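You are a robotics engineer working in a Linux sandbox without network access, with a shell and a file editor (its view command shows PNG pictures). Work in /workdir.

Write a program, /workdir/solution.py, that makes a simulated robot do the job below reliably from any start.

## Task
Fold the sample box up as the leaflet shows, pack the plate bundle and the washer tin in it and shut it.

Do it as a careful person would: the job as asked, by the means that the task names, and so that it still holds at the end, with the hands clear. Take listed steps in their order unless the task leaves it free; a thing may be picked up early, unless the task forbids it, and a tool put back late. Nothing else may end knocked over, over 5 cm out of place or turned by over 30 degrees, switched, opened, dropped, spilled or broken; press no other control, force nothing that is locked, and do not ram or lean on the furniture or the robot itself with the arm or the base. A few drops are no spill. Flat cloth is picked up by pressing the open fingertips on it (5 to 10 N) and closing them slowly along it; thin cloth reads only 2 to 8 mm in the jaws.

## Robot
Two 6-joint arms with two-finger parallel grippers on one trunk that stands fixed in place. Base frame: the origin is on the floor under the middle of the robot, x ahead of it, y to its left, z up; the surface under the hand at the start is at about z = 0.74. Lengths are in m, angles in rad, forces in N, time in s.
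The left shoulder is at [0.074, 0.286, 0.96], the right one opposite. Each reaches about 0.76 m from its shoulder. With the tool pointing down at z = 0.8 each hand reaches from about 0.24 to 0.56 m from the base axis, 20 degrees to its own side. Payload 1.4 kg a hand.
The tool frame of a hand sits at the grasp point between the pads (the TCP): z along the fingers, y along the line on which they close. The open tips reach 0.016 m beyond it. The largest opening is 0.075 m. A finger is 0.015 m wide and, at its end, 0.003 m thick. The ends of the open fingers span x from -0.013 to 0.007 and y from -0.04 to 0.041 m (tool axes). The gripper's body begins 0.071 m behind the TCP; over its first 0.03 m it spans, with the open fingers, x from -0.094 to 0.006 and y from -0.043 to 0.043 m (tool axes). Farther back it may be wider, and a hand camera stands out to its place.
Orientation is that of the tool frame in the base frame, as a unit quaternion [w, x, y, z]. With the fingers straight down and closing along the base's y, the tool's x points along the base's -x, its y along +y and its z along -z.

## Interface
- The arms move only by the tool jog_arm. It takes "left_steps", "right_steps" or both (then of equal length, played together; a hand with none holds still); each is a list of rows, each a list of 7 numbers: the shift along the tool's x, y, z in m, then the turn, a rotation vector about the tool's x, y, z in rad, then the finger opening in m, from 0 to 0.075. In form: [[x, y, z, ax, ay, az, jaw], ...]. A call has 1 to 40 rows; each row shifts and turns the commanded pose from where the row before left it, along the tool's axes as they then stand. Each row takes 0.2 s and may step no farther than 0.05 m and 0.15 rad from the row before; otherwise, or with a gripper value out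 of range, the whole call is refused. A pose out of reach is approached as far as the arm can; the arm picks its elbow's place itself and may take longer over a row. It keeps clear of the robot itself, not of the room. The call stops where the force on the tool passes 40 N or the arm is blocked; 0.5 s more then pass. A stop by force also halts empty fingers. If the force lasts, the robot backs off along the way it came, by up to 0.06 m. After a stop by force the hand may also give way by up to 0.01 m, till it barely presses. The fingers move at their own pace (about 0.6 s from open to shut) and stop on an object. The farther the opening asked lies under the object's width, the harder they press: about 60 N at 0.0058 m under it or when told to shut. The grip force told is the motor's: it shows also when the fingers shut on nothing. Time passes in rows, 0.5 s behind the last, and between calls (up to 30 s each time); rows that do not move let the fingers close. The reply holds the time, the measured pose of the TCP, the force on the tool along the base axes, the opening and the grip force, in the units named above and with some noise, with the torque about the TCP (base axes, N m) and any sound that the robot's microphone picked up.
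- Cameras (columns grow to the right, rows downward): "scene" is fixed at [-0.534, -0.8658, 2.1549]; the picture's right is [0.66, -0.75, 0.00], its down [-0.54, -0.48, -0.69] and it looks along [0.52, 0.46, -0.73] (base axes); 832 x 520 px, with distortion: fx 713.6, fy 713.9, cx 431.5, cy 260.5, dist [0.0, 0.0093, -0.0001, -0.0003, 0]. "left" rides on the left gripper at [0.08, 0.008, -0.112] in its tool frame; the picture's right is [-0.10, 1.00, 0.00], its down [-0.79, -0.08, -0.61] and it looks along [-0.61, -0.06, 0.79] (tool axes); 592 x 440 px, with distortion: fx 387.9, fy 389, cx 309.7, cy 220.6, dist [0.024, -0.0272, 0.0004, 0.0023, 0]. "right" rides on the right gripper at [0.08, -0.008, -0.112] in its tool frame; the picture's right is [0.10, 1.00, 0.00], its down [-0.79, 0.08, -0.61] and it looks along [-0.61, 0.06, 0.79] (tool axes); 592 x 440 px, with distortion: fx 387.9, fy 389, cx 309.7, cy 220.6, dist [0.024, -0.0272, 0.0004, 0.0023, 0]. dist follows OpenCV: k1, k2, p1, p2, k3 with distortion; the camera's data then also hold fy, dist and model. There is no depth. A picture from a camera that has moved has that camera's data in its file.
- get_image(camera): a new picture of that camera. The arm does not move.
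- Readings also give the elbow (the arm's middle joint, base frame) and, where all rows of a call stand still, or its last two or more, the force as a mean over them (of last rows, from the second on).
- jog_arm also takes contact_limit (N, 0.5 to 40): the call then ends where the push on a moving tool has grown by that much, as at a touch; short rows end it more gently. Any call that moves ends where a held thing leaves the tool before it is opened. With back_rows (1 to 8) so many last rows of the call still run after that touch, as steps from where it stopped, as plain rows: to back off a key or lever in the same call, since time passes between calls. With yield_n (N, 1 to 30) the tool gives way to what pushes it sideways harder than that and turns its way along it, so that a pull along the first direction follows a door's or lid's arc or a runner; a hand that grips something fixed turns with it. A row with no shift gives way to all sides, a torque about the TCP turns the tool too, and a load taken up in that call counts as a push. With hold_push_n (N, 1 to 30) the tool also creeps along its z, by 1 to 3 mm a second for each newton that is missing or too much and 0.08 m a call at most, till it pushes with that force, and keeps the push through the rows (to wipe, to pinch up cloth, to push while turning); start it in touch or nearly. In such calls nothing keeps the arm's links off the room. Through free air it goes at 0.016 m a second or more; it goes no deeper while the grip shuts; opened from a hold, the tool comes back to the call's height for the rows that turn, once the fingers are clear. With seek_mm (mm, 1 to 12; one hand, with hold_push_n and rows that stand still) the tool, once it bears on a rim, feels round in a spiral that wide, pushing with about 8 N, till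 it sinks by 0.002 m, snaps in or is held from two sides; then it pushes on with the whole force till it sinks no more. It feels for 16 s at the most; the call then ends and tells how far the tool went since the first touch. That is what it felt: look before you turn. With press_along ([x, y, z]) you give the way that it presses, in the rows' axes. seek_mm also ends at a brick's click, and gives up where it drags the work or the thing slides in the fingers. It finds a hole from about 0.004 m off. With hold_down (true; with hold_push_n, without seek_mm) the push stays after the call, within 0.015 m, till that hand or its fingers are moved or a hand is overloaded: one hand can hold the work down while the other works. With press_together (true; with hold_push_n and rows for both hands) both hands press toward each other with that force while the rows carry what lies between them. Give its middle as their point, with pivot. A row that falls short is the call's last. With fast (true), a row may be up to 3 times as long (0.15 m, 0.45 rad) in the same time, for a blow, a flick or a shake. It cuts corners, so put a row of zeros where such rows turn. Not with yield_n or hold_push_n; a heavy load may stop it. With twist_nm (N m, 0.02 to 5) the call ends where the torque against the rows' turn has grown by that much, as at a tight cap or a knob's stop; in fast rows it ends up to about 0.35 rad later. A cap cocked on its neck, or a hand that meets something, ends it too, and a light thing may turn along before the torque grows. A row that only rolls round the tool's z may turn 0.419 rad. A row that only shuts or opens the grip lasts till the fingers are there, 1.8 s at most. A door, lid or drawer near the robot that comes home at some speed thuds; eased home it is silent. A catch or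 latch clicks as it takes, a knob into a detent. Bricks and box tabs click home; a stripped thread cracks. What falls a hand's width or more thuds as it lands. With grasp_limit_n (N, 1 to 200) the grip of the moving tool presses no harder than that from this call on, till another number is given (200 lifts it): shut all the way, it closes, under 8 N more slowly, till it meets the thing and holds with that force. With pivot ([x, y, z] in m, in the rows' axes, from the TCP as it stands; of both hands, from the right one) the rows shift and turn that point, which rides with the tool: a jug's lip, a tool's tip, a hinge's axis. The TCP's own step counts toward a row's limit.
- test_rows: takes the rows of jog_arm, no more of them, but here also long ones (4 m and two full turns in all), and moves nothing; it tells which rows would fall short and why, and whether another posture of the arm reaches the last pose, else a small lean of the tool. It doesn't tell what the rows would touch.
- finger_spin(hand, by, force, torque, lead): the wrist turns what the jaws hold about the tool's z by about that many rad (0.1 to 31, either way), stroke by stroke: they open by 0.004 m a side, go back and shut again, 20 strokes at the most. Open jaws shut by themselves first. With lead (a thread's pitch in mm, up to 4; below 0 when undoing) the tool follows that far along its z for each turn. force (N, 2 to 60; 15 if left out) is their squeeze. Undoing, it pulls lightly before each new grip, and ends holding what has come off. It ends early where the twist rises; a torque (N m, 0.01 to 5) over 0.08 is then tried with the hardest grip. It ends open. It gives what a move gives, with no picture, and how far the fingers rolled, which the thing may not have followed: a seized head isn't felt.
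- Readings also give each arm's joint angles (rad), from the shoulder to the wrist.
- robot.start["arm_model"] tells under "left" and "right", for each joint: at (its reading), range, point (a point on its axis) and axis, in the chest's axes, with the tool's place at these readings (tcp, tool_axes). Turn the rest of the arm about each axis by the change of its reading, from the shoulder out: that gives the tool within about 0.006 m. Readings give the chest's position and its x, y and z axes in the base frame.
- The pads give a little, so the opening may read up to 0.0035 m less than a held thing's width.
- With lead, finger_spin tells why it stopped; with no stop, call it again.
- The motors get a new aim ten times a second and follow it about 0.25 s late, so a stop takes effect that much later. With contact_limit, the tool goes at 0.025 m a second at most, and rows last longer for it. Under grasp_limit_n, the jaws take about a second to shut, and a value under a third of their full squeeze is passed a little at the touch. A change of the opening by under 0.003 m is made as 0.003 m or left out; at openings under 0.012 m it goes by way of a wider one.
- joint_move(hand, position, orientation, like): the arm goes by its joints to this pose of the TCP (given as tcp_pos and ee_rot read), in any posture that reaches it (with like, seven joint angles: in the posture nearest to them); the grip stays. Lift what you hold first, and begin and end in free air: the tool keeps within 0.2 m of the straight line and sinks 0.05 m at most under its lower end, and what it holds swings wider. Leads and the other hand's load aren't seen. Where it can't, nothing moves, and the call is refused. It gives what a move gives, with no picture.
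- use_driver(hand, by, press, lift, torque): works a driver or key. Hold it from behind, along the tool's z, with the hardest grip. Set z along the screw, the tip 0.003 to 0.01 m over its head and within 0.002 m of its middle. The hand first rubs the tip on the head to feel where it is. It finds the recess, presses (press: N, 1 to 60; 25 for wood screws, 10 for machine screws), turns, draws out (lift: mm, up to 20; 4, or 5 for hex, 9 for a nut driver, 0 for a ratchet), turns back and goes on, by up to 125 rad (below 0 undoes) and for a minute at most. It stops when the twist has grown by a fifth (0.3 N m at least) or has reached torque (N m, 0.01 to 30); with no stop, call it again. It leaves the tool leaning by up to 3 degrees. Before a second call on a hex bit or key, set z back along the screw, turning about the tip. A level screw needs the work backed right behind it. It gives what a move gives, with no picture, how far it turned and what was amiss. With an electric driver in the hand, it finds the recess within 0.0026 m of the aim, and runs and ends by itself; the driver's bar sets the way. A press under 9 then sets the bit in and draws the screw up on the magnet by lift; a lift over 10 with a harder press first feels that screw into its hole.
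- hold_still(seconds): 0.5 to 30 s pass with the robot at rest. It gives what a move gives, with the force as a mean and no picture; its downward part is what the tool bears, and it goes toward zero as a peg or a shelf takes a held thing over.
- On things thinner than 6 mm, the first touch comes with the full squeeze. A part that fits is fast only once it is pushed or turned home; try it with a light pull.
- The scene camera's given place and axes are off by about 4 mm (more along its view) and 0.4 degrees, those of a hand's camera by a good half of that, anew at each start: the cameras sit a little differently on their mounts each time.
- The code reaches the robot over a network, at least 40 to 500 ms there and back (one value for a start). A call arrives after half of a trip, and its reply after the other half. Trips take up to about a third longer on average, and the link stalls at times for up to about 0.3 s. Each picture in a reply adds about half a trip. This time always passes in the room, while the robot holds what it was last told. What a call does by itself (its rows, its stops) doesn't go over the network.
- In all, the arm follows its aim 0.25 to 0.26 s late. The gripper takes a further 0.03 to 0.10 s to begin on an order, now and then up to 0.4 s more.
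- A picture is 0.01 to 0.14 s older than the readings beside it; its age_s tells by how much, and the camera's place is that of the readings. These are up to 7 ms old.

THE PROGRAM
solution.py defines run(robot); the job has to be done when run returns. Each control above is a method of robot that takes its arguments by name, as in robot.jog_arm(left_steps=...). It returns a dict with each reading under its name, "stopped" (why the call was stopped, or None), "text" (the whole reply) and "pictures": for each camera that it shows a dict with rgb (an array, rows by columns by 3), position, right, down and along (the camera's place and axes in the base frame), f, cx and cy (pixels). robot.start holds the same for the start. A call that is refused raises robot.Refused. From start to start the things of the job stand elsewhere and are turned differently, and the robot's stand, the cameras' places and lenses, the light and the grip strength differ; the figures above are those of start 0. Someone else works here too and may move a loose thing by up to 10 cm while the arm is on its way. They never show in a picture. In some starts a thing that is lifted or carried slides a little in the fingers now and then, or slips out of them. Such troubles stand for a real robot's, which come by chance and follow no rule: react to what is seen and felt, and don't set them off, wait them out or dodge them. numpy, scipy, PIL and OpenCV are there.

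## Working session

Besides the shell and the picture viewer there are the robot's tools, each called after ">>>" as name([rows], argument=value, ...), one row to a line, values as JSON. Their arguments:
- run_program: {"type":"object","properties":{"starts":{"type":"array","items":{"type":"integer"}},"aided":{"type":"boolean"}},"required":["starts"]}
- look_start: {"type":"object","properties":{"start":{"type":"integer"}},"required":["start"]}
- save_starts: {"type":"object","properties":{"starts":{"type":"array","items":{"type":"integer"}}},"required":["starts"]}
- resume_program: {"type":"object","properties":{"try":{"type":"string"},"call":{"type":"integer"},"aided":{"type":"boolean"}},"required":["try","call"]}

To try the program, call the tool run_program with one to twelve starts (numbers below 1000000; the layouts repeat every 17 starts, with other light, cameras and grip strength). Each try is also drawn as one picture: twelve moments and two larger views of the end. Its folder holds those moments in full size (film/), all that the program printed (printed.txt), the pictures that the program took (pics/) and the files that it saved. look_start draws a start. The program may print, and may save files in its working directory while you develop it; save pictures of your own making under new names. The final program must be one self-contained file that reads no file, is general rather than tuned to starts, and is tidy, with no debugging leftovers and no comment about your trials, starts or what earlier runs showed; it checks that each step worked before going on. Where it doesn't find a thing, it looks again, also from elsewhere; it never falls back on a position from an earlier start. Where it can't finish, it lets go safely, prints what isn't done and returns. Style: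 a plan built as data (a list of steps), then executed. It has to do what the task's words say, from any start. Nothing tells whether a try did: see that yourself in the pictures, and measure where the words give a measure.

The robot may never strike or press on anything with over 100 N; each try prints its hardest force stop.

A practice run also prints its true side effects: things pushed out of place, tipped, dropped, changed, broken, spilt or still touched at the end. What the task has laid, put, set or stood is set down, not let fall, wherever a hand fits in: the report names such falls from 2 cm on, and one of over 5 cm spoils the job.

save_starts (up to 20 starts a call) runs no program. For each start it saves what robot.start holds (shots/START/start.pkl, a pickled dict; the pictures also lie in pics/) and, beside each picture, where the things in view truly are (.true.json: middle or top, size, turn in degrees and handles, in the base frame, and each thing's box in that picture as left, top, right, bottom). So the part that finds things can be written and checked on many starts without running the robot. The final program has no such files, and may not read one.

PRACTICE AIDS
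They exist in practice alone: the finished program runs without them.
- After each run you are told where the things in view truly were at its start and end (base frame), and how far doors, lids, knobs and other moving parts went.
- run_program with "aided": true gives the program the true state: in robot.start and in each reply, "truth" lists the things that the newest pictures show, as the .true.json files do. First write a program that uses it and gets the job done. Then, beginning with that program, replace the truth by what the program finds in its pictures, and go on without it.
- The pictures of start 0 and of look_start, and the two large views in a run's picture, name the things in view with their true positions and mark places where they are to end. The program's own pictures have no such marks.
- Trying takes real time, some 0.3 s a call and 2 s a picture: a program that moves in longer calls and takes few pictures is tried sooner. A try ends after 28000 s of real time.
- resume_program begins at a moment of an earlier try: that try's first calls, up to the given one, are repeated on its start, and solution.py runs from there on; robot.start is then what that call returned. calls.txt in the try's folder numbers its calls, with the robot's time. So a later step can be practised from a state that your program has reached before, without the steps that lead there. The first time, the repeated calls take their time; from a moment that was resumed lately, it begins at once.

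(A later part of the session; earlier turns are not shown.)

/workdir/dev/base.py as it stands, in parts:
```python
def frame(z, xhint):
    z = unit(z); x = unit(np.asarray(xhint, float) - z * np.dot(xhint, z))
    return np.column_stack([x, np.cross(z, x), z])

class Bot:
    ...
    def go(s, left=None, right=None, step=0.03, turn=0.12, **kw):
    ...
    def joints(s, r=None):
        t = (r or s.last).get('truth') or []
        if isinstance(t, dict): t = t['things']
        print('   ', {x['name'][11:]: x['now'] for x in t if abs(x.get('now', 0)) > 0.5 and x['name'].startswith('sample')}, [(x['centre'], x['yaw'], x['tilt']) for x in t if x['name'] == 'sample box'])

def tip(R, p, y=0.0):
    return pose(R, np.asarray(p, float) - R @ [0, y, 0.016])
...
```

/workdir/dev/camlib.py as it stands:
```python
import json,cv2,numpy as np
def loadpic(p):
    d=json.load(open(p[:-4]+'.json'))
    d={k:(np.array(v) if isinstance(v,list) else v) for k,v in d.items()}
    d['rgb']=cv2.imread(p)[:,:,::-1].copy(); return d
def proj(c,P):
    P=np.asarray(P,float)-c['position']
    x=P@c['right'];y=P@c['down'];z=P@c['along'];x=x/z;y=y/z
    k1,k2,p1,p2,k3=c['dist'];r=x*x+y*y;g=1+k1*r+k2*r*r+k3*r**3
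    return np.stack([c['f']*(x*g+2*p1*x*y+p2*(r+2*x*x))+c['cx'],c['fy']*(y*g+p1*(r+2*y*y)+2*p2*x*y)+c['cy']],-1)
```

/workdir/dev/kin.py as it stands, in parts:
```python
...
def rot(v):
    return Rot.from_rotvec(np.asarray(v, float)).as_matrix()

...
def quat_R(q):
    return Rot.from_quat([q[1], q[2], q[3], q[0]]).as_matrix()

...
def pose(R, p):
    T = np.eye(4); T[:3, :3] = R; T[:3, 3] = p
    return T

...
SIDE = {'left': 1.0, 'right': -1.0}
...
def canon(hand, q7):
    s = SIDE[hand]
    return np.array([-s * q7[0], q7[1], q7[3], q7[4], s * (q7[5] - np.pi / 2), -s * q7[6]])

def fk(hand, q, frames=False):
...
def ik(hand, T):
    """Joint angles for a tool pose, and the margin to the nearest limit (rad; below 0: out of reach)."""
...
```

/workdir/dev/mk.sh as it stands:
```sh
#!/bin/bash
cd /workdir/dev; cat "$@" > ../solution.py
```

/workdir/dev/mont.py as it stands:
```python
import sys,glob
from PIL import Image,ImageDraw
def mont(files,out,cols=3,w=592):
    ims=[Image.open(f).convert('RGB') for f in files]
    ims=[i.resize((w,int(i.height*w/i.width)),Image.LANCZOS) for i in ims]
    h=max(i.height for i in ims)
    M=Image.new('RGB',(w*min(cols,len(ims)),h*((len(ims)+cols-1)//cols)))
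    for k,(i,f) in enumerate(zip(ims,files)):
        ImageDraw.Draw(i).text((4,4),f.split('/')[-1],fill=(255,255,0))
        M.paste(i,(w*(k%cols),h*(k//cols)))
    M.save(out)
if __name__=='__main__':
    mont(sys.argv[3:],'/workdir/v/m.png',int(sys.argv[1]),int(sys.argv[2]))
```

>>> run_program(starts=[12], aided=true)

```text
start 12: the program ran to its end; ended at 11 s after 3 calls; force stops 0; side effects: sample box is still touched; picture: runs/006_start12/film.png
truly, at the start (base frame, m): sample box middle [0.48, 0.096, 0.741], turned 176.0 degrees; plate bundle middle [0.396, -0.318, 0.748], turned -71.0 degrees; sample box inside top [0.48, 0.095, 0.743], turned 176.0 degrees; washer tin middle [0.573, -0.367, 0.748], turned -72.0 degrees; folded work shirt middle [0.49, 0.496, 0.769], turned -89.0 degrees; folded work shirt middle [0.507, 0.501, 0.749], turned -91.0 degrees; sample box right front ear middle [0.373, 0.211, 0.741], turned to -0.0 degrees (shut 90.0, open 0.0); ear defenders middle [0.1, -0.9, 1.001], turned 170.0 degrees; sample box inner wall middle [0.491, 0.267, 0.741], turned to -0.0 degrees (shut 90.0, open 0.0); sample box wall top middle [0.489, 0.236, 0.741], turned to -0.0 degrees (shut 90.0, open 0.0); sample box front wall middle [0.487, 0.205, 0.741], turned to -0.0 degrees (shut 90.0, open 0.0); sample box right side middle [0.366, 0.103, 0.741], turned to -0.0 degrees (shut 90.0, open 0.0); safety goggles middle [-0.1, -0.8, 0.997], turned -170.0 degrees; top tool cabinet drawer middle [-0.1, -0.767, 0.872], slid to 0.0 (shut 0.0, open 0.375); sample box left front ear middle [0.6, 0.197, 0.741], turned to -0.0 degrees (shut 90.0, open 0.0)
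truly, at the end (base frame, m): sample box middle [0.48, 0.096, 0.741], turned 176.0 degrees; plate bundle middle [0.396, -0.318, 0.748], turned -71.0 degrees; sample box inside top [0.48, 0.095, 0.743], turned 176.0 degrees; washer tin middle [0.573, -0.367, 0.748], turned -72.0 degrees; sample box front wall middle [0.487, 0.205, 0.741], turned to -0.0 degrees (shut 90.0, open 0.0); sample box left side middle [0.594, 0.089, 0.742], turned to 0.0 degrees (shut 90.0, open 0.0); sample box wall top middle [0.489, 0.236, 0.742], turned to -0.0 degrees (shut 90.0, open 0.0); sample box left front ear middle [0.6, 0.197, 0.742], turned to -0.0 degrees (shut 90.0, open 0.0); sample box right side middle [0.366, 0.103, 0.742], turned to 0.0 degrees (shut 90.0, open 0.0); sample box back wall middle [0.473, -0.013, 0.741], turned to 0.0 degrees (shut 90.0, open 0.0); sample box inner wall middle [0.491, 0.267, 0.742], turned to -0.0 degrees (shut 90.0, open 0.0); sample box right back ear middle [0.36, -0.004, 0.742], turned to 0.0 degrees (shut 90.0, open 0.0); sample box right front ear middle [0.373, 0.211, 0.742], turned to -0.0 degrees (shut 90.0, open 0.0); sample box left back ear middle [0.587, -0.018, 0.742], turned to 0.0 degrees (shut 90.0, open 0.0); sample box right lid wing middle [0.364, -0.114, 0.742], turned to -0.0 degrees (shut 90.0, open 0.0); sample box lid middle [0.467, -0.117, 0.742], turned to -0.0 degrees (shut 90.0, open 0.0)
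truly, parts that move: sample box right front ear turns from 90 (shut) to 0 (open) degrees: -0 at the start, -0 to -0 on the way, -0 at the end; sample box inner wall turns from 90 (shut) to 0 (open) degrees: -0 at the start, -0 to -0 on the way, -0 at the end; sample box wall top turns from 90 (shut) to 0 (open) degrees: -0 at the start, -0 to -0 on the way, -0 at the end; sample box front wall turns from 90 (shut) to 0 (open) degrees: -0 at the start, -0 to -0 on the way, -0 at the end; sample box right side turns from 90 (shut) to 0 (open) degrees: -0 at the start, -0 to -0 on the way, 0 at the end; top tool cabinet drawer slides from 0 (shut) to 375 (open) mm: 0 at the start, 0 to 0 on the way, 0 at the end; sample box left front ear turns from 90 (shut) to 0 (open) degrees: -0 at the start, -0 to -0 on the way, -0 at the end; sample box left side turns from 90 (shut) to 0 (open) degrees: -0 at the start, -0 to -0 on the way, 0 at the end
4 l tip 511.1 111.1 754.6 err 1.1 1.1 4.6 F 0.9 -0.7 -0.1 w 74.9 
6 l tip 502.0 119.0 741.8 err 2.0 -1.0 33.8 F -1.5 1.6 12.8 w 74.9 
VARIANT [-0.74329415  0.         -0.66896473]
!! right hand out of reach, approached as far as the arm can: row 22 (row 22: the arm would meet the other arm; short by 0.017 m and 0.052 rad)
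```

```bash
cd /workdir/dev; cat > body.py <<'E'
def line(a, b, r0, r1, n):
    t = np.linspace(0, 1, n)[:, None]
    return np.hstack([np.asarray(a) * (1 - t) + np.asarray(b) * t, r0 * (1 - t) + r1 * t])

UPPER = line([0, 0, 0], [0, 0, 0.264], 0.042, 0.042, 7)
FORE = np.vstack([line([0, 0, 0.01], [0.05, 0, 0.06], 0.045, 0.04, 3), line([0.09, 0, 0.06], [0.245, 0, 0.06], 0.033, 0.036, 6)])
WRIST = np.array([[0.025, 0, 0.04, 0.035], [0.074, 0, 0.055, 0.036], [0.074, 0, 0.075, 0.036]])
PALM = np.vstack([line([-0.044, 0, -0.185], [-0.044, 0, -0.115], 0.034, 0.034, 4),
                  line([-0.005, 0, -0.125], [0.07, 0, -0.122], 0.009, 0.009, 6), [[0.088, 0, -0.122, 0.017]]]
                 + [line([-0.082, y, -0.085], [-0.006, y, -0.085], 0.016, 0.016, 4) for y in (-0.03, 0, 0.03)])
FINGER = np.vstack([line([-0.001, 0.002, 0.012], [-0.002, 0.007, -0.065], 0.004, 0.009, 8),
                    line([-0.008, 0.002, 0.008], [-0.03, 0.005, -0.03], 0.004, 0.006, 5),
                    line([-0.04, 0.006, -0.042], [-0.083, 0.007, -0.068], 0.007, 0.008, 4), [[-0.03, 0.007, -0.058, 0.012]]])

def hand_balls(jaw):
    F = FINGER + [0, jaw / 2, 0, 0]
    return np.vstack([F, F * [1, -1, 1, 1], PALM])

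def placed(T, B):
    return np.column_stack([B[:, :3] @ T[:3, :3].T + T[:3, 3], B[:, 3]])

def arm_balls(hand, q, jaw):
    T, F = fk(hand, q, True)
    return np.vstack([placed(T, hand_balls(jaw)), placed(F[2], WRIST), placed(F[1], FORE), placed(F[0], UPPER)])

def gap(A, B):
    return (np.linalg.norm(A[:, None, :3] - B[None, :, :3], axis=2) - A[:, 3:] - B[:, 3]).min()
E
cat > ov.py <<'E'
import pickle,sys
exec(open('kin.py').read());exec(open('body.py').read())
from camlib import *
outs=[]
for s in (5,4,2,16):
    st=pickle.load(open(f'../shots/{s}/start.pkl','rb'));c=st['pictures']['scene'];im=cv2.resize(c['rgb'][:,:,::-1],None,fx=2,fy=2)
    im=cv2.convertScaleAbs(im,alpha=1.5)
    for h in SIDE:
        B=arm_balls(h,canon(h,st[h+'_joint angles']),0.075)
        for p,b in zip(proj(c,B[:,:3]),B):
            z=(b[:3]-c['position'])@c['along']
            if z>0.1: cv2.circle(im,(int(p[0]*2),int(p[1]*2)),int(2*c['f']*b[3]/z),(0,255,0),1)
    for z in(0.89,):
      P=proj(c,[[0.15,y,z] for y in np.linspace(-.42,.42,22)])
      for p in P: cv2.circle(im,(int(p[0]*2),int(p[1]*2)),3,(0,0,255),-1)
    outs.append(im)
cv2.imwrite('../v/m.png',np.vstack([np.hstack([outs[0][:,500:1500],outs[1][:,664:]]),np.hstack([outs[2][:,:1000],outs[3][:,:1000]])]))
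E
python3 ov.py
```

```text
(no output)
```

View /workdir/v/m.png

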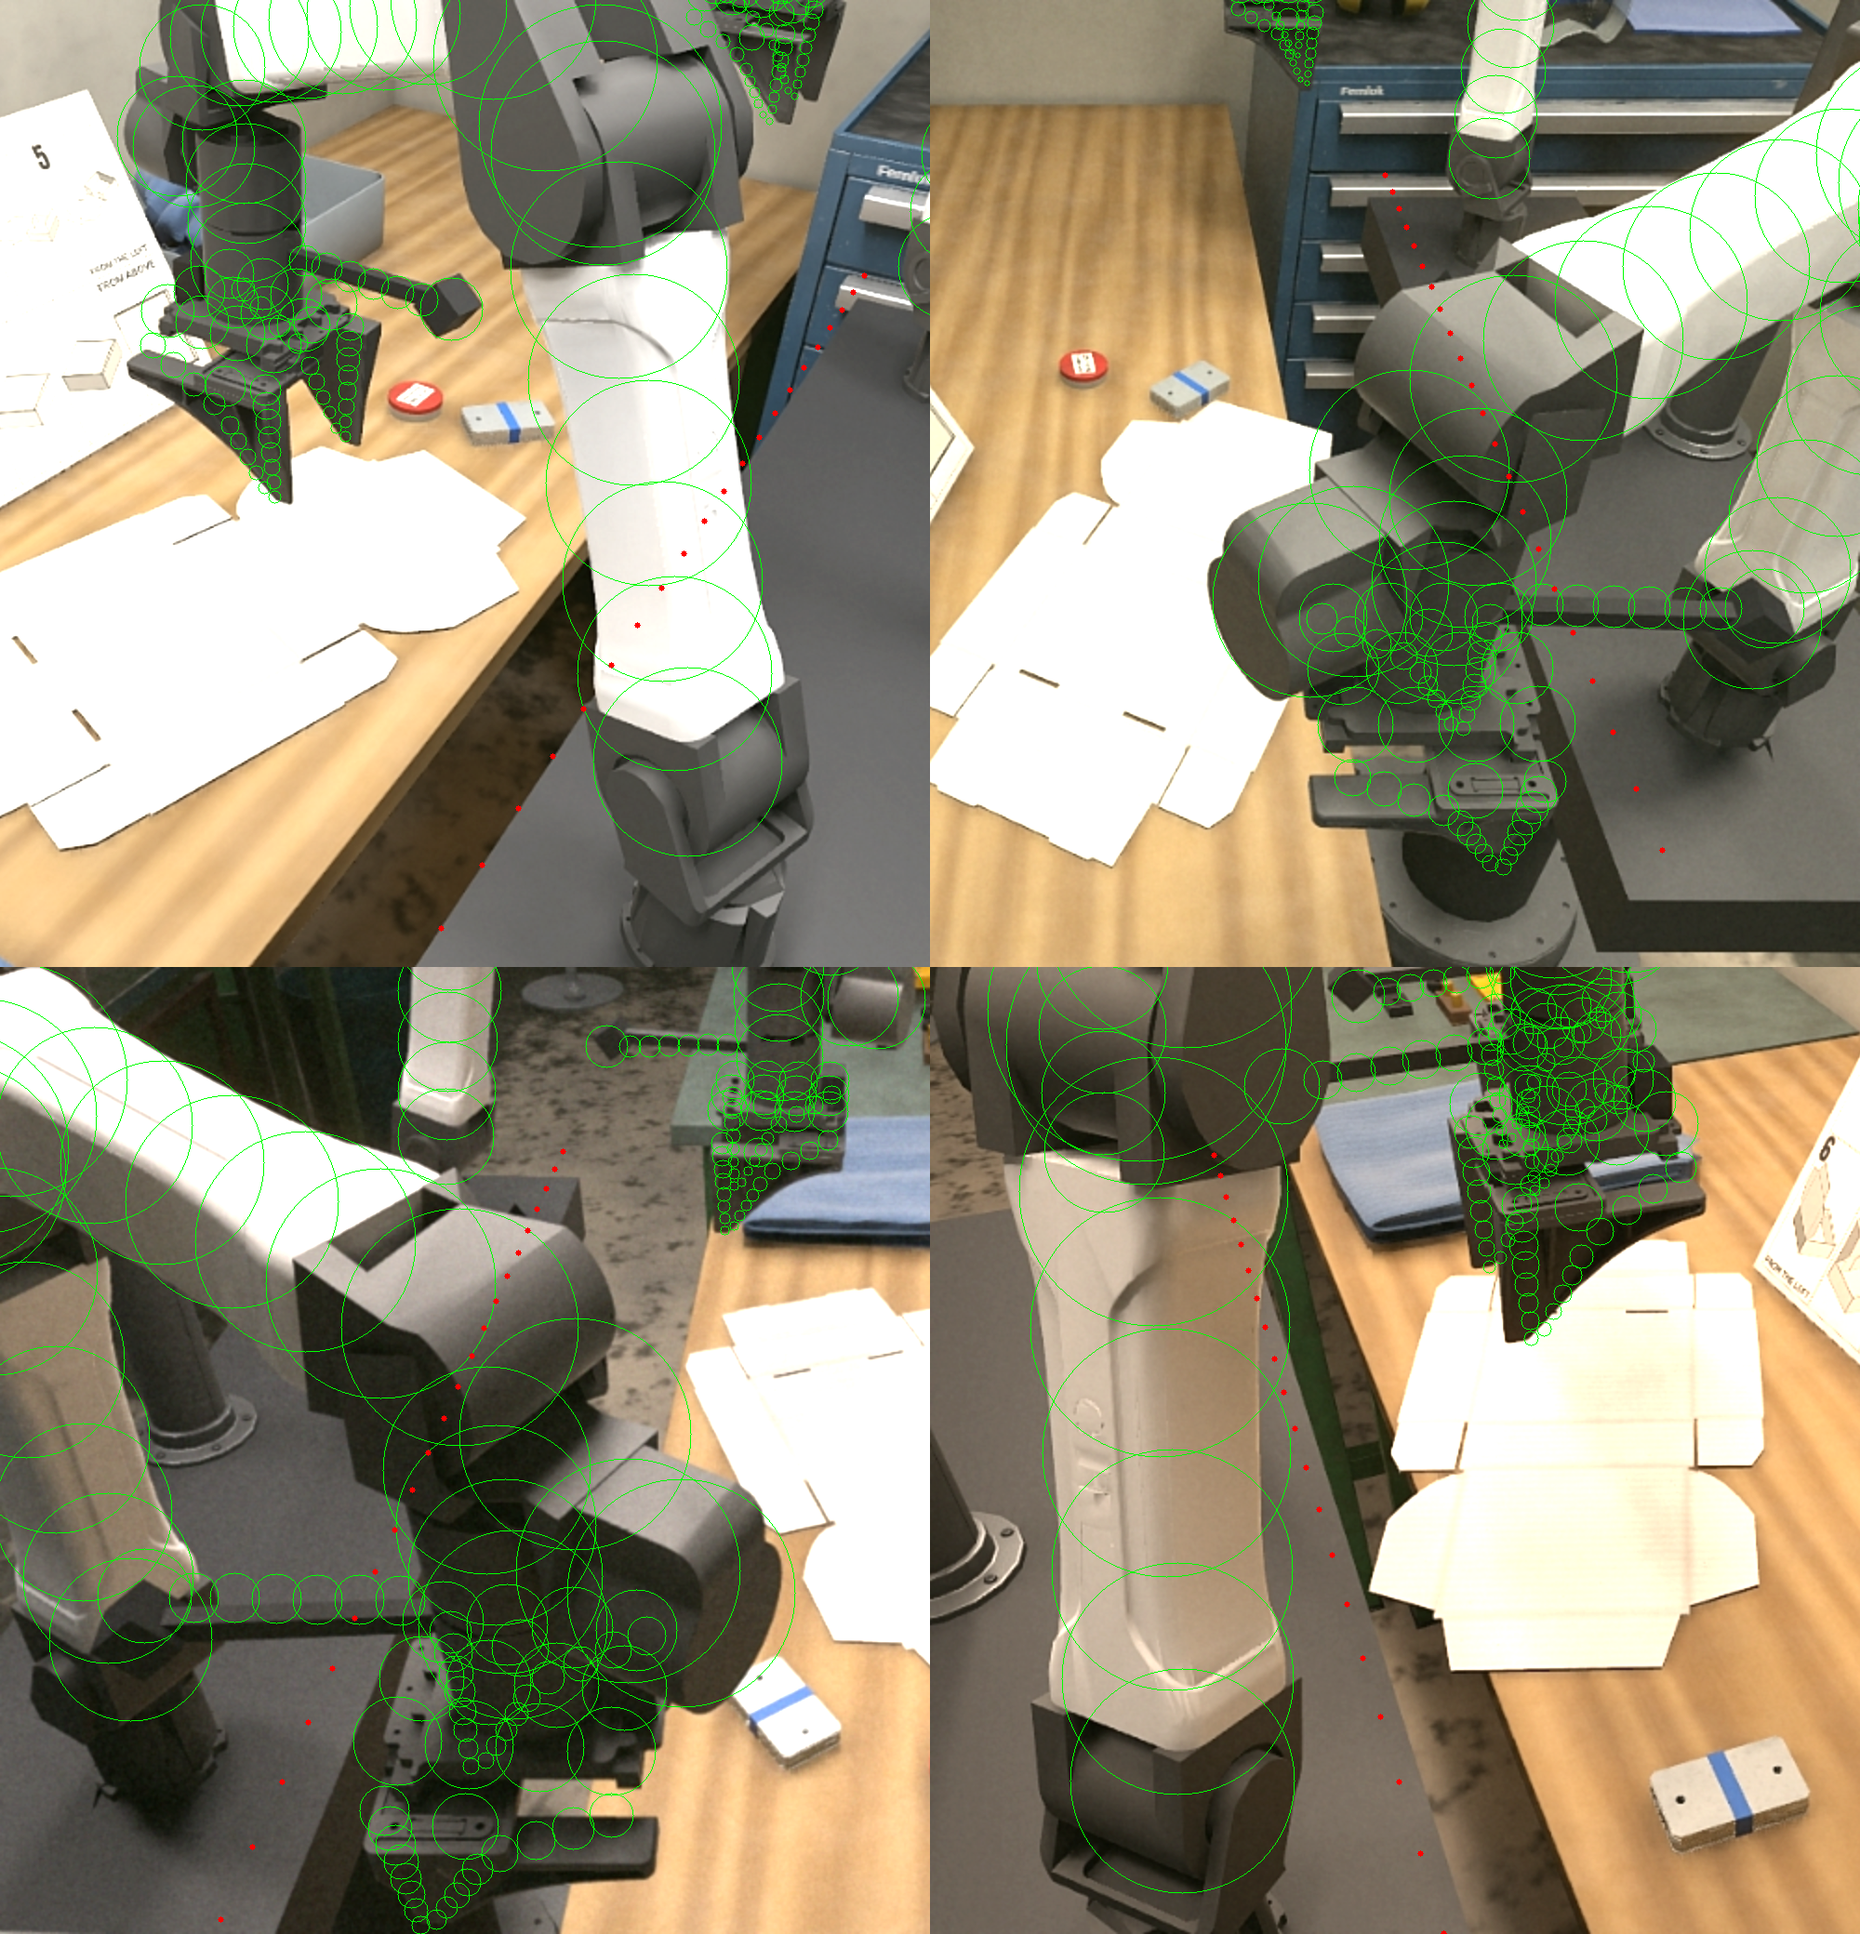

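```bash
cd /workdir/dev; cat > e5.py <<'E'
import re, pickle
def shelf_gap(B):
    d = np.maximum(np.abs(B[:, :3] - [0.0, 0, 0.865]) - [0.15, 0.45, 0.025], 0)
    return (np.linalg.norm(d, axis=1) - B[:, 3]).min()
def run(robot):
    b = Bot(robot); b.quiet = True
    rng = np.random.default_rng(0); out = []
    for RL, pl in ((frame([0, 0, -1], -X + 0.8 * Y), [0.42, 0.08, 0.80]), (frame([0.2, -0.5, -1], -X), [0.40, 0.03, 0.80]), (frame([-0.2, -0.3, -1], Y), [0.38, 0.05, 0.80])):
        b.go(left=[(tip(RL, pl), 0.0)], right=[(tip(frame(-Z, -X - Y), [0.36, -0.25, 0.85]), 0.0)])
        BL = arm_balls('left', ik('left', b.cmd['left'])[0], 0.0)
        n = 0
        while n < 22:
            R = frame([rng.uniform(-0.5, 1), rng.uniform(-0.3, 1), -1], rot(Z * rng.uniform(-1.5, 1.5)) @ (-X - Y))
            G = tip(R, np.array(pl) + [rng.uniform(-0.2, 0.05), rng.uniform(-0.1, 0.02), rng.uniform(-0.05, 0.03)])
            G0 = G.copy(); G0[1, 3] -= 0.2; G0[0, 3] = max(G0[0, 3], 0.33)
            if ik('right', G)[1] < 0.1 or ik('right', G0)[1] < 0.1: continue
            rows, _, _ = b.rows('right', [(G0, 0.0, 2), (G, 0.0, 38)], 1, 1)
            T = b.cmd['right']; gs = []
            for r in rows:
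                T = T @ pose(rot(r[3:6]), r[:3]); B = arm_balls('right', ik('right', T)[0], 0.0)
                gs.append((gap(B, BL), shelf_gap(B[:-9])))
            gs = np.array(gs)
            if gs.min() > 0.0: continue
            n += 1
            t = robot.test_rows(right_steps=rows)['text']
            m = re.search(r'row (\d+): ([^;]*);', t)
            if n == 1: print(t[:400])
            out.append((m.group(2)[-14:], np.round(gs[int(m.group(1)) - 2] * 1000).tolist(), np.round(gs[int(m.group(1)) - 1] * 1000).tolist()) if m else ('free', np.round(gs.min(0) * 1000).tolist()))
    for k in sorted(set(o[0] for o in out)):
        j = 1 if 'body' in k else 0
        print(k, [o[1] if k == 'free' else (o[1][j], o[2][j]) for o in out if o[0] == k])
E
./mk.sh kin.py body.py base.py e5.py
```

```text
(no output)
```

>>> run_program(starts=[12])

```text
start 12: the program ran to its end; ended at 18 s after 69 calls; force stops 0; side effects: none; picture: runs/007_start12/film.png
truly, at the start (base frame, m): sample box middle [0.48, 0.096, 0.741], turned 176.0 degrees; plate bundle middle [0.396, -0.318, 0.748], turned -71.0 degrees; sample box inside top [0.48, 0.095, 0.743], turned 176.0 degrees; washer tin middle [0.573, -0.367, 0.748], turned -72.0 degrees; folded work shirt middle [0.49, 0.496, 0.769], turned -89.0 degrees; folded work shirt middle [0.507, 0.501, 0.749], turned -91.0 degrees; sample box right front ear middle [0.373, 0.211, 0.741], turned to -0.0 degrees (shut 90.0, open 0.0); ear defenders middle [0.1, -0.9, 1.001], turned 170.0 degrees; sample box inner wall middle [0.491, 0.267, 0.741], turned to -0.0 degrees (shut 90.0, open 0.0); sample box wall top middle [0.489, 0.236, 0.741], turned to -0.0 degrees (shut 90.0, open 0.0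); sample box front wall middle [0.487, 0.205, 0.741], turned to -0.0 degrees (shut 90.0, open 0.0); sample box right side middle [0.366, 0.103, 0.741], turned to -0.0 degrees (shut 90.0, open 0.0); safety goggles middle [-0.1, -0.8, 0.997], turned -170.0 degrees; top tool cabinet drawer middle [-0.1, -0.767, 0.872], slid to 0.0 (shut 0.0, open 0.375); sample box left front ear middle [0.6, 0.197, 0.741], turned to -0.0 degrees (shut 90.0, open 0.0)
truly, at the end (base frame, m): sample box middle [0.48, 0.096, 0.741], turned 176.0 degrees; plate bundle middle [0.396, -0.318, 0.748], turned -71.0 degrees; sample box inside top [0.48, 0.095, 0.743], turned 176.0 degrees; washer tin middle [0.573, -0.367, 0.748], turned -72.0 degrees; sample box right side middle [0.366, 0.103, 0.741], turned to -0.0 degrees (shut 90.0, open 0.0); sample box right back ear middle [0.36, -0.004, 0.741], turned to 0.0 degrees (shut 90.0, open 0.0); sample box back wall middle [0.473, -0.013, 0.741], turned to -0.0 degrees (shut 90.0, open 0.0); sample box lid flap middle [0.461, -0.216, 0.741], turned to 0.0 degrees (shut 90.0, open 0.0); sample box right front ear middle [0.373, 0.211, 0.741], turned to -0.0 degrees (shut 90.0, open 0.0); sample box right lid wing middle [0.364, -0.114, 0.741], turned to 0.0 degrees (shut 90.0, open 0.0); sample box front wall middle [0.487, 0.205, 0.741], turned to -0.0 degrees (shut 90.0, open 0.0); sample box lid middle [0.467, -0.117, 0.741], turned to 0.0 degrees (shut 90.0, open 0.0); sample box wall top middle [0.489, 0.236, 0.741], turned to -0.0 degrees (shut 90.0, open 0.0); sample box left side middle [0.594, 0.089, 0.741], turned to -0.0 degrees (shut 90.0, open 0.0); sample box left back ear middle [0.587, -0.018, 0.741], turned to 0.0 degrees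 (shut 90.0, open 0.0); sample box inner wall middle [0.491, 0.267, 0.741], turned to -0.0 degrees (shut 90.0, open 0.0)
truly, parts that move: sample box right front ear turns from 90 (shut) to 0 (open) degrees: -0 at the start, -0 to -0 on the way, -0 at the end; sample box inner wall turns from 90 (shut) to 0 (open) degrees: -0 at the start, -0 to -0 on the way, -0 at the end; sample box wall top turns from 90 (shut) to 0 (open) degrees: -0 at the start, -0 to -0 on the way, -0 at the end; sample box front wall turns from 90 (shut) to 0 (open) degrees: -0 at the start, -0 to -0 on the way, -0 at the end; sample box right side turns from 90 (shut) to 0 (open) degrees: -0 at the start, -0 to -0 on the way, -0 at the end; top tool cabinet drawer slides from 0 (shut) to 375 (open) mm: 0 at the start, 0 to 0 on the way, 0 at the end; sample box left front ear turns from 90 (shut) to 0 (open) degrees: -0 at the start, -0 to -0 on the way, -0 at the end; sample box right back ear turns from 90 (shut) to 0 (open) degrees: 0 at the start, 0 to 0 on the way, 0 at the end
right hand would fall short: row 29, 30, 31, 32, 33, 34, 35, 36, 37, 38, 39, 40 (row 29: the arm would meet the other arm; short by 0.005 m and 0.0 rad; no clear posture reaches the last pose from here; it does with the tool turned by [0.489, 0.0, 0.192] rad about the base axes)
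every row is in reach
right hand would fall short: row 17, 18, 19, 20, 21, 22, 23, 24, 25, 26, 27, 28, 29, 30, 31, 32, 33, 34, 35, 36, 37, 38, 39, 40 (row 17: the arm would meet the other arm; short by 0.006 m and 0.0 rad; no clear posture reaches the last pose from here; it does with the tool turned by [-0.192, -0.175, -0.035] rad about the base axes)
 the other arm [(-16.0, -20.0), (1.0, -4.0), (-9.0, -14.0), (-13.0, -16.0), (-7.0, -12.0), (-1.0, -4.0), (-11.0, -14.0), (-15.0, -14.0), (-20.0, -19.0), (-17.0, -19.0), (-9.0, -14.0), (-15.0, -15.0), (-10.0, -14.0), (-15.0, -18.0), (-1.0, -6.0), (-10.0, -12.0), (-7.0, -10.0), (6.0, 0.0), (-8.0, -13.0), (-5.0, -10.0), (2.0, -3.0), (-7.0, -12.0), (0.0, -2.0), (2.0, -2.0)]
e robot's body [(-8.0, -10.0), (12.0, 11.0), (-16.0, -17.0), (31.0, 30.0), (7.0, 4.0), (-16.0, -16.0), (1.0, -2.0), (11.0, 8.0), (10.0, 7.0), (3.0, 1.0), (10.0, 8.0), (-9.0, -9.0), (4.0, 1.0), (-11.0, -13.0), (-17.0, -17.0), (12.0, 9.0), (9.0, 7.0), (-1.0, -5.0), (8.0, 4.0)]
free [[-11.0, 115.0], [-18.0, 129.0], [-19.0, 72.0], [-6.0, 100.0], [92.0, -16.0], [-11.0, 133.0], [16.0, -13.0], [-4.0, 116.0], [23.0, -17.0], [-19.0, 137.0], [-12.0, 70.0], [-6.0, 97.0], [-7.0, 193.0], [-15.0, 176.0], [82.0, -3.0], [-1.0, 85.0], [-13.0, 93.0], [-2.0, 48.0], [-8.0, 178.0], [-2.0, 14.0], [35.0, -17.0], [-16.0, 144.0], [-7.0, 34.0]]
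```

```bash
cd /workdir/dev; cat > e4.py <<'E'
def run(robot):
    b = Bot(robot)
    RL = frame([0.0, -0.35, -1], -0.3 * X + Y)
    b.go(left=[(tip(RL, [0.50, 0.12, 0.85]), 0.075), (tip(RL, [0.50, 0.12, 0.75]), 0.075)])
    b.go(left=[(tip(RL, [0.50, 0.12, 0.705]), 0.075)])
    for RR, jaw, yy in ((frame([0.9, 0.2, -1], -Y), 0.0, 0), (frame([0.6, 0.2, -1], -Y), 0.04, 0.02), (frame([0.3, 0.2, -1], -Y), 0.04, 0.02)):
        print('VARIANT', RR[:, 1], gap(arm_balls('left', ik('left', b.cmd['left'])[0], 0.075), arm_balls('right', ik('right', tip(RR, [0.36, 0.05, 0.76], yy))[0], jaw)))
        b.quiet = True
        b.go(right=[(tip(RR, [0.32, -0.05, 0.87], yy), jaw), (tip(RR, [0.32, 0.05, 0.76], yy), jaw)])
        b.quiet = False
        b.go(right=[(tip(RR, [0.323, 0.05, 0.735], yy), jaw)])
        b.go(right=[(tip(RR, [0.340, 0.05, 0.738], yy), jaw)])
        for x, z in ((0.350, 0.742), (0.355, 0.748), (0.355, 0.754), (0.355, 0.760), (0.36, 0.770)):
            b.go(right=[(tip(RR, [x, 0.05, z], yy), jaw)]); b.joints()
        robot.get_image(camera='right')
        b.quiet = True
        b.go(right=[(tip(RR, [0.32, 0.05, 0.79], yy), jaw), (tip(RR, [0.32, -0.05, 0.85], yy), jaw)]); b.joints()
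E
./mk.sh kin.py body.py base.py e4.py; cd ..; python3 - <<'E'
exec(open('solution.py').read())
RL = frame([0.0, -0.35, -1], -0.3 * X + Y)
for RR, jaw, yy in ((frame([0.9, 0.2, -1], -Y), 0.0, 0), (frame([0.6, 0.2, -1], -Y), 0.04, 0.02), (frame([0.3, 0.2, -1], -Y), 0.04, 0.02)):
    a=ik('left',tip(RL,[0.5,0.12,0.74]));c=ik('right', tip(RR, [0.36, 0.05, 0.76], yy))
    print(a[1],c[1],gap(arm_balls('left',a[0],0.075),arm_balls('right',c[0],jaw)))
E
```

```text
0.6253459617733625 0.9729006244787914 0.09620422888660216
0.6253459617733625 1.183644538476348 0.07716990880321077
0.6253459617733625 1.07869463212504 0.05154854145196882
```

>>> run_program(starts=[12], aided=true)

```text
start 12: the program ran to its end; ended at 38 s after 32 calls; force stops 0; side effects: sample box is still touched; picture: runs/008_start12/film.png
truly, at the start (base frame, m): sample box middle [0.48, 0.096, 0.741], turned 176.0 degrees; plate bundle middle [0.396, -0.318, 0.748], turned -71.0 degrees; sample box inside top [0.48, 0.095, 0.743], turned 176.0 degrees; washer tin middle [0.573, -0.367, 0.748], turned -72.0 degrees; folded work shirt middle [0.49, 0.496, 0.769], turned -89.0 degrees; folded work shirt middle [0.507, 0.501, 0.749], turned -91.0 degrees; sample box right front ear middle [0.373, 0.211, 0.741], turned to -0.0 degrees (shut 90.0, open 0.0); ear defenders middle [0.1, -0.9, 1.001], turned 170.0 degrees; sample box inner wall middle [0.491, 0.267, 0.741], turned to -0.0 degrees (shut 90.0, open 0.0); sample box wall top middle [0.489, 0.236, 0.741], turned to -0.0 degrees (shut 90.0, open 0.0); sample box front wall middle [0.487, 0.205, 0.741], turned to -0.0 degrees (shut 90.0, open 0.0); sample box right side middle [0.366, 0.103, 0.741], turned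 to -0.0 degrees (shut 90.0, open 0.0); safety goggles middle [-0.1, -0.8, 0.997], turned -170.0 degrees; top tool cabinet drawer middle [-0.1, -0.767, 0.872], slid to 0.0 (shut 0.0, open 0.375); sample box left front ear middle [0.6, 0.197, 0.741], turned to -0.0 degrees (shut 90.0, open 0.0)
truly, at the end (base frame, m): sample box middle [0.5, 0.095, 0.741], turned 177.0 degrees; plate bundle middle [0.396, -0.318, 0.748], turned -71.0 degrees; sample box inside top [0.5, 0.093, 0.743], turned 177.0 degrees; washer tin middle [0.573, -0.367, 0.748], turned -72.0 degrees; sample box front wall middle [0.506, 0.204, 0.741], turned to 0.0 degrees (shut 90.0, open 0.0); sample box left side middle [0.614, 0.089, 0.742], turned to 0.2 degrees (shut 90.0, open 0.0); sample box wall top middle [0.507, 0.235, 0.742], turned to -0.0 degrees (shut 90.0, open 0.0); sample box left front ear middle [0.619, 0.197, 0.742], turned to 0.0 degrees (shut 90.0, open 0.0); sample box right side middle [0.386, 0.1, 0.742], turned to 0.0 degrees (shut 90.0, open 0.0); sample box right back ear middle [0.381, -0.007, 0.742], turned to 0.4 degrees (shut 90.0, open 0.0); sample box right lid wing middle [0.387, -0.117, 0.742], turned to 0.0 degrees (shut 90.0, open 0.0); sample box inner wall middle [0.508, 0.265, 0.742], turned to -0.0 degrees (shut 90.0, open 0.0); sample box back wall middle [0.495, -0.014, 0.741], turned to 0.0 degrees (shut 90.0, open 0.0); sample box right front ear middle [0.392, 0.208, 0.742], turned to 0.2 degrees (shut 90.0, open 0.0); sample box left back ear middle [0.609, -0.018, 0.742], turned to 0.0 degrees (shut 90.0, open 0.0); sample box lid middle [0.49, -0.118, 0.742], turned to -0.0 degrees (shut 90.0, open 0.0)
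truly, parts that move: sample box right front ear turns from 90 (shut) to 0 (open) degrees: -0 at the start, -0 to 0.2 on the way, 0.2 at the end; sample box inner wall turns from 90 (shut) to 0 (open) degrees: -0 at the start, -0 to -0 on the way, -0 at the end; sample box wall top turns from 90 (shut) to 0 (open) degrees: -0 at the start, -0 to -0 on the way, -0 at the end; sample box front wall turns from 90 (shut) to 0 (open) degrees: -0 at the start, -0 to -0 on the way, 0 at the end; sample box right side turns from 90 (shut) to 0 (open) degrees: -0 at the start, -0 to -0 on the way, 0 at the end; top tool cabinet drawer slides from 0 (shut) to 375 (open) mm: 0 at the start, 0 to 0 on the way, 0 at the end; sample box left front ear turns from 90 (shut) to 0 (open) degrees: -0 at the start, -0 to -0 on the way, 0 at the end; sample box left side turns from 90 (shut) to 0 (open) degrees: -0 at the start, -0 to 0.2 on the way, 0.2 at the end
rr -0.1 -0.3 4.5 F 0.4 -0.3 -0.5 w 74.9 
5 l tip 500.8 120.0 746.9 err 0.8 -0.0 41.9 F -5.3 1.9 15.3 w 74.6 
VARIANT [-7.43294146e-01  1.38777878e-17 -6.68964732e-01] 0.08606544638063329
11 r tip 322.6 49.7 747.3 err -0.4 -0.3 12.3 F -5.2 -3.2 7.9 w 0.0 
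12 r tip 334.8 49.6 748.7 err -5.2 -0.4 10.7 F -3.7 -1.7 4.5 w 0.0 
13 r tip 342.1 48.4 749.5 err -7.9 -1.6 7.5 F -5.8 0.3 3.6 w 0.0 
    {} [([0.497, 0.095, 0.741], 177.0, 0)]
14 r tip 345.2 47.3 750.0 err -9.8 -2.7 2.0 F -6.2 -1.9 3.6 w 0.0 
    {} [([0.499, 0.095, 0.741], 177.0, 0)]
14 r tip 345.8 46.9 750.7 err -9.2 -3.1 -3.3 F -3.7 -0.5 2.1 w 0.0 
    {} [([0.5, 0.095, 0.741], 177.0, 0)]
15 r tip 353.6 43.0 755.2 err -1.4 -7.0 -4.8 F 0.5 0.9 -0.9 w 0.0 
    {} [([0.5, 0.095, 0.741], 177.0, 0)]
16 r tip 358.8 49.7 767.3 err -1.2 -0.3 -2.7 F 0.4 0.1 -1.7 w 0.0 
    {} [([0.5, 0.095, 0.741], 177.0, 0)]
    {} [([0.5, 0.095, 0.741], 177.0, 0)]
VARIANT [-0.85749293  0.         -0.51449576] 0.07350913335831681
21 r tip 340.4 49.0 758.0 err 0.2 -1.0 12.7 F -4.9 -1.3 10.1 w 39.7 
22 r tip 342.7 48.3 757.2 err -14.5 -1.7 8.9 F -7.2 -2.3 8.3 w 40.0 
22 r tip 364.2 48.7 759.7 err -2.9 -1.3 7.4 F -2.1 -0.9 1.3 w 40.0 
    {} [([0.5, 0.095, 0.741], 177.0, 0)]
23 r tip 364.7 49.1 759.2 err -7.5 -0.9 1.0 F -2.4 -0.9 0.7 w 40.0 
    {} [([0.5, 0.095, 0.741], 177.0, 0)]
24 r tip 365.1 49.2 761.0 err -7.0 -0.8 -3.3 F -2.3 -0.4 0.8 w 40.0 
    {} [([0.5, 0.095, 0.741], 177.0, 0)]
25 r tip 366.4 51.4 763.4 err -5.8 1.4 -6.9 F -0.7 0.5 -0.5 w 40.0 
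    {} [([0.5, 0.095, 0.741], 177.0, 0)]
26 r tip 374.5 49.8 774.4 err -2.7 -0.2 -5.9 F -0.5 0.6 -1.8 w 40.0 
    {} [([0.5, 0.095, 0.741], 177.0, 0)]
    {} [([0.5, 0.095, 0.741], 177.0, 0)]
VARIANT [-9.57826285e-01 -6.93889390e-18 -2.87347886e-01] 0.03608593232929783
31 r tip 342.2 48.9 752.7 err 0.0 -1.1 12.0 F -3.7 -2.7 8.6 w 40.0 
32 r tip 343.7 48.0 751.4 err -15.4 -2.0 7.7 F -6.2 -1.4 6.9 w 40.3 
32 r tip 357.5 48.4 753.2 err -11.7 -1.6 5.4 F -1.0 -1.0 0.5 w 40.0 
    {} [([0.5, 0.095, 0.741], 177.0, 0)]
33 r tip 372.6 53.2 759.1 err -1.5 3.2 5.3 F -0.3 -1.2 0.7 w 40.0 
    {} [([0.5, 0.095, 0.741], 177.0, 0)]
34 r tip 372.1 53.3 760.2 err -2.1 3.3 0.4 F 0.8 -0.4 0.1 w 40.0 
    {} [([0.5, 0.095, 0.741], 177.0, 0)]
35 r tip 371.1 50.2 760.1 err -3.0 0.2 -5.6 F -0.4 -1.3 -0.3 w 40.0 
    {} [([0.5, 0.095, 0.741], 177.0, 0)]
36 r tip 375.1 50.8 769.3 err -4.0 0.8 -6.5 F 0.9 -0.1 -0.5 w 40.0 
    {} [([0.5, 0.095, 0.741], 177.0, 0)]
    {} [([0.5, 0.095, 0.741], 177.0, 0)]
```

```bash
cd /workdir; cat > dev/lg.py <<'E'
import pickle,sys
exec(open('/workdir/dev/kin.py').read())
L=pickle.load(open(sys.argv[1]+'/log.pkl','rb'))
for c,r in L[int(sys.argv[2]):int(sys.argv[3])]:
    t=r.get('truth') or []
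    s='%5.1f'%r['time']
    for h in SIDE:
        T=pose(quat_R(r[h+'_ee_rot']),r[h+'_tcp_pos'])
        s+=' %s %s %s'%(h[0],np.round((T@[0,0,.016,1])[:3]*1000,1),r[h+'_contact_force'])
    print(s,[(x['centre'],x['yaw']) for x in t if x['name']=='sample box'])
E
python3 dev/lg.py runs/008_start12 0 10; python3 dev/mont.py 3 592 runs/008_start12/pics/0[1-9]*right.png
```

```text
  4.0 l [499.9 119.7 754.5] [0.4, -0.3, -0.5] r [ 263.6 -585.7  937.8] [0.8, 0.2, 0.0] [([0.48, 0.096, 0.741], 176.0)]
  5.0 l [500.8 120.  746.9] [-5.3, 1.9, 15.3] r [ 263.6 -585.7  937.8] [-1.0, 0.9, 0.3] [([0.48, 0.096, 0.741], 176.0)]
 10.3 l [500.9 119.9 747. ] [-5.1, 0.2, 14.4] r [319.5  48.9 761.1] [-0.6, -0.8, -0.3] [([0.48, 0.096, 0.741], 176.0)]
 11.1 l [501.7 120.  746.9] [-4.3, 0.4, 12.5] r [322.6  49.7 747.3] [-5.2, -3.2, 7.9] [([0.481, 0.096, 0.741], 176.0)]
 11.9 l [511.1 118.4 745.9] [-3.1, 1.8, 11.4] r [334.8  49.6 748.7] [-3.7, -1.7, 4.5] [([0.491, 0.096, 0.741], 176.0)]
 12.8 l [516.1 117.7 745.5] [-3.8, 1.7, 11.1] r [342.1  48.4 749.5] [-5.8, 0.3, 3.6] [([0.497, 0.095, 0.741], 177.0)]
 13.6 l [518.2 117.8 745.2] [-3.0, 1.8, 10.1] r [345.2  47.3 750. ] [-6.2, -1.9, 3.6] [([0.499, 0.095, 0.741], 177.0)]
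 14.4 l [518.5 117.8 745.3] [-3.1, 1.2, 11.3] r [345.8  46.9 750.7] [-3.7, -0.5, 2.1] [([0.5, 0.095, 0.741], 177.0)]
 15.2 l [518.6 117.8 745.2] [-4.3, 1.2, 11.8] r [353.6  43.  755.2] [0.5, 0.9, -0.9] [([0.5, 0.095, 0.741], 177.0)]
 16.0 l [518.6 117.7 745.2] [-4.8, 1.8, 11.3] r [358.8  49.7 767.3] [0.4, 0.1, -1.7] [([0.5, 0.095, 0.741], 177.0)]
```

View /workdir/v/m.png

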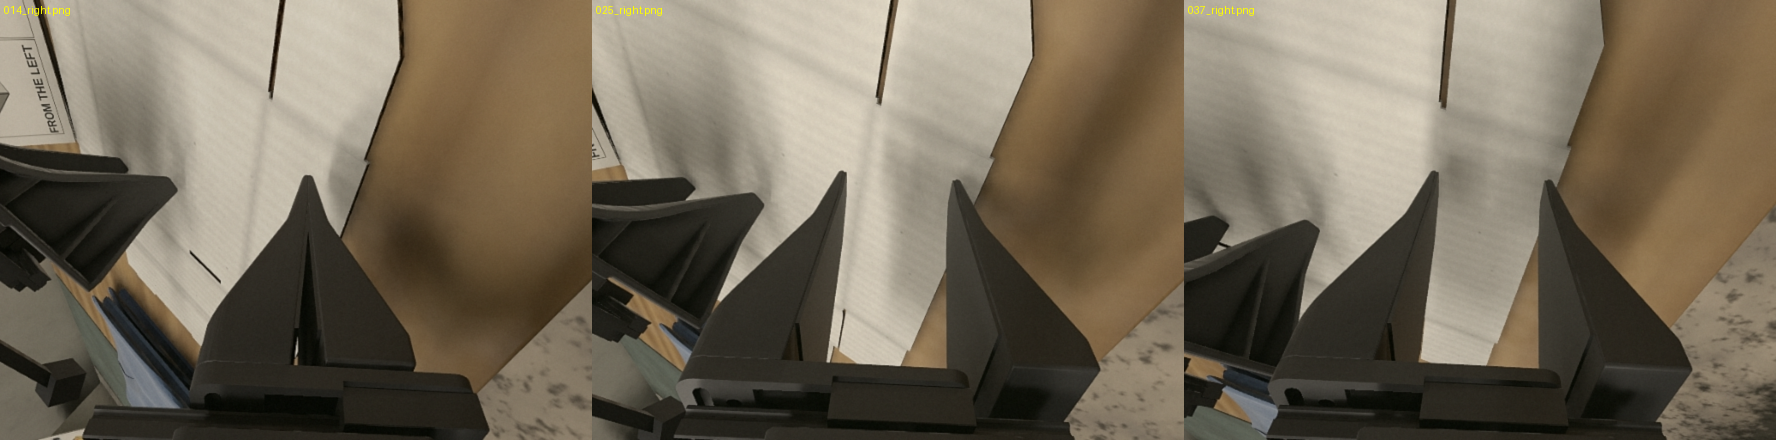

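```bash
cd /workdir/dev; python3 - <<'E'
from camlib import *
outs=[]
for s in range(17):
    c=loadpic(f'../shots/{s}/pics/000_scene.png')
    S=0.42
    y,x=np.meshgrid(0.65-np.arange(int(1150*S))/S/1000,0.8-np.arange(int(750*S))/S/1000)
    m=proj(c,np.stack([x,y,0*x+0.741],-1)).astype(np.float32)
    im=cv2.remap(c['rgb'][:,:,::-1].copy(),m[...,0],m[...,1],cv2.INTER_LINEAR)
    for xx in np.arange(0.1,0.8,0.1):
        v=int((0.8-xx)*1000*S);cv2.line(im,(0,v),(im.shape[1],v),(0,255,0) if abs(xx-.4)<.01 else (0,120,0));cv2.putText(im,'%.1f'%xx,(2,v-2),0,.35,(0,255,255))
    for yy in (-0.3,0,0.3):
        u=int((0.65-yy)*1000*S);cv2.line(im,(u,0),(u,im.shape[0]),(0,120,0))
    cv2.putText(im,str(s),(440,20),0,.7,(0,0,255),2)
    outs.append(im)
outs+=[0*im]*3
cv2.imwrite('../v/m.png',np.vstack([np.hstack(outs[i:i+4]) for i in range(0,20,4)]))
E
```

```text
(no output)
```

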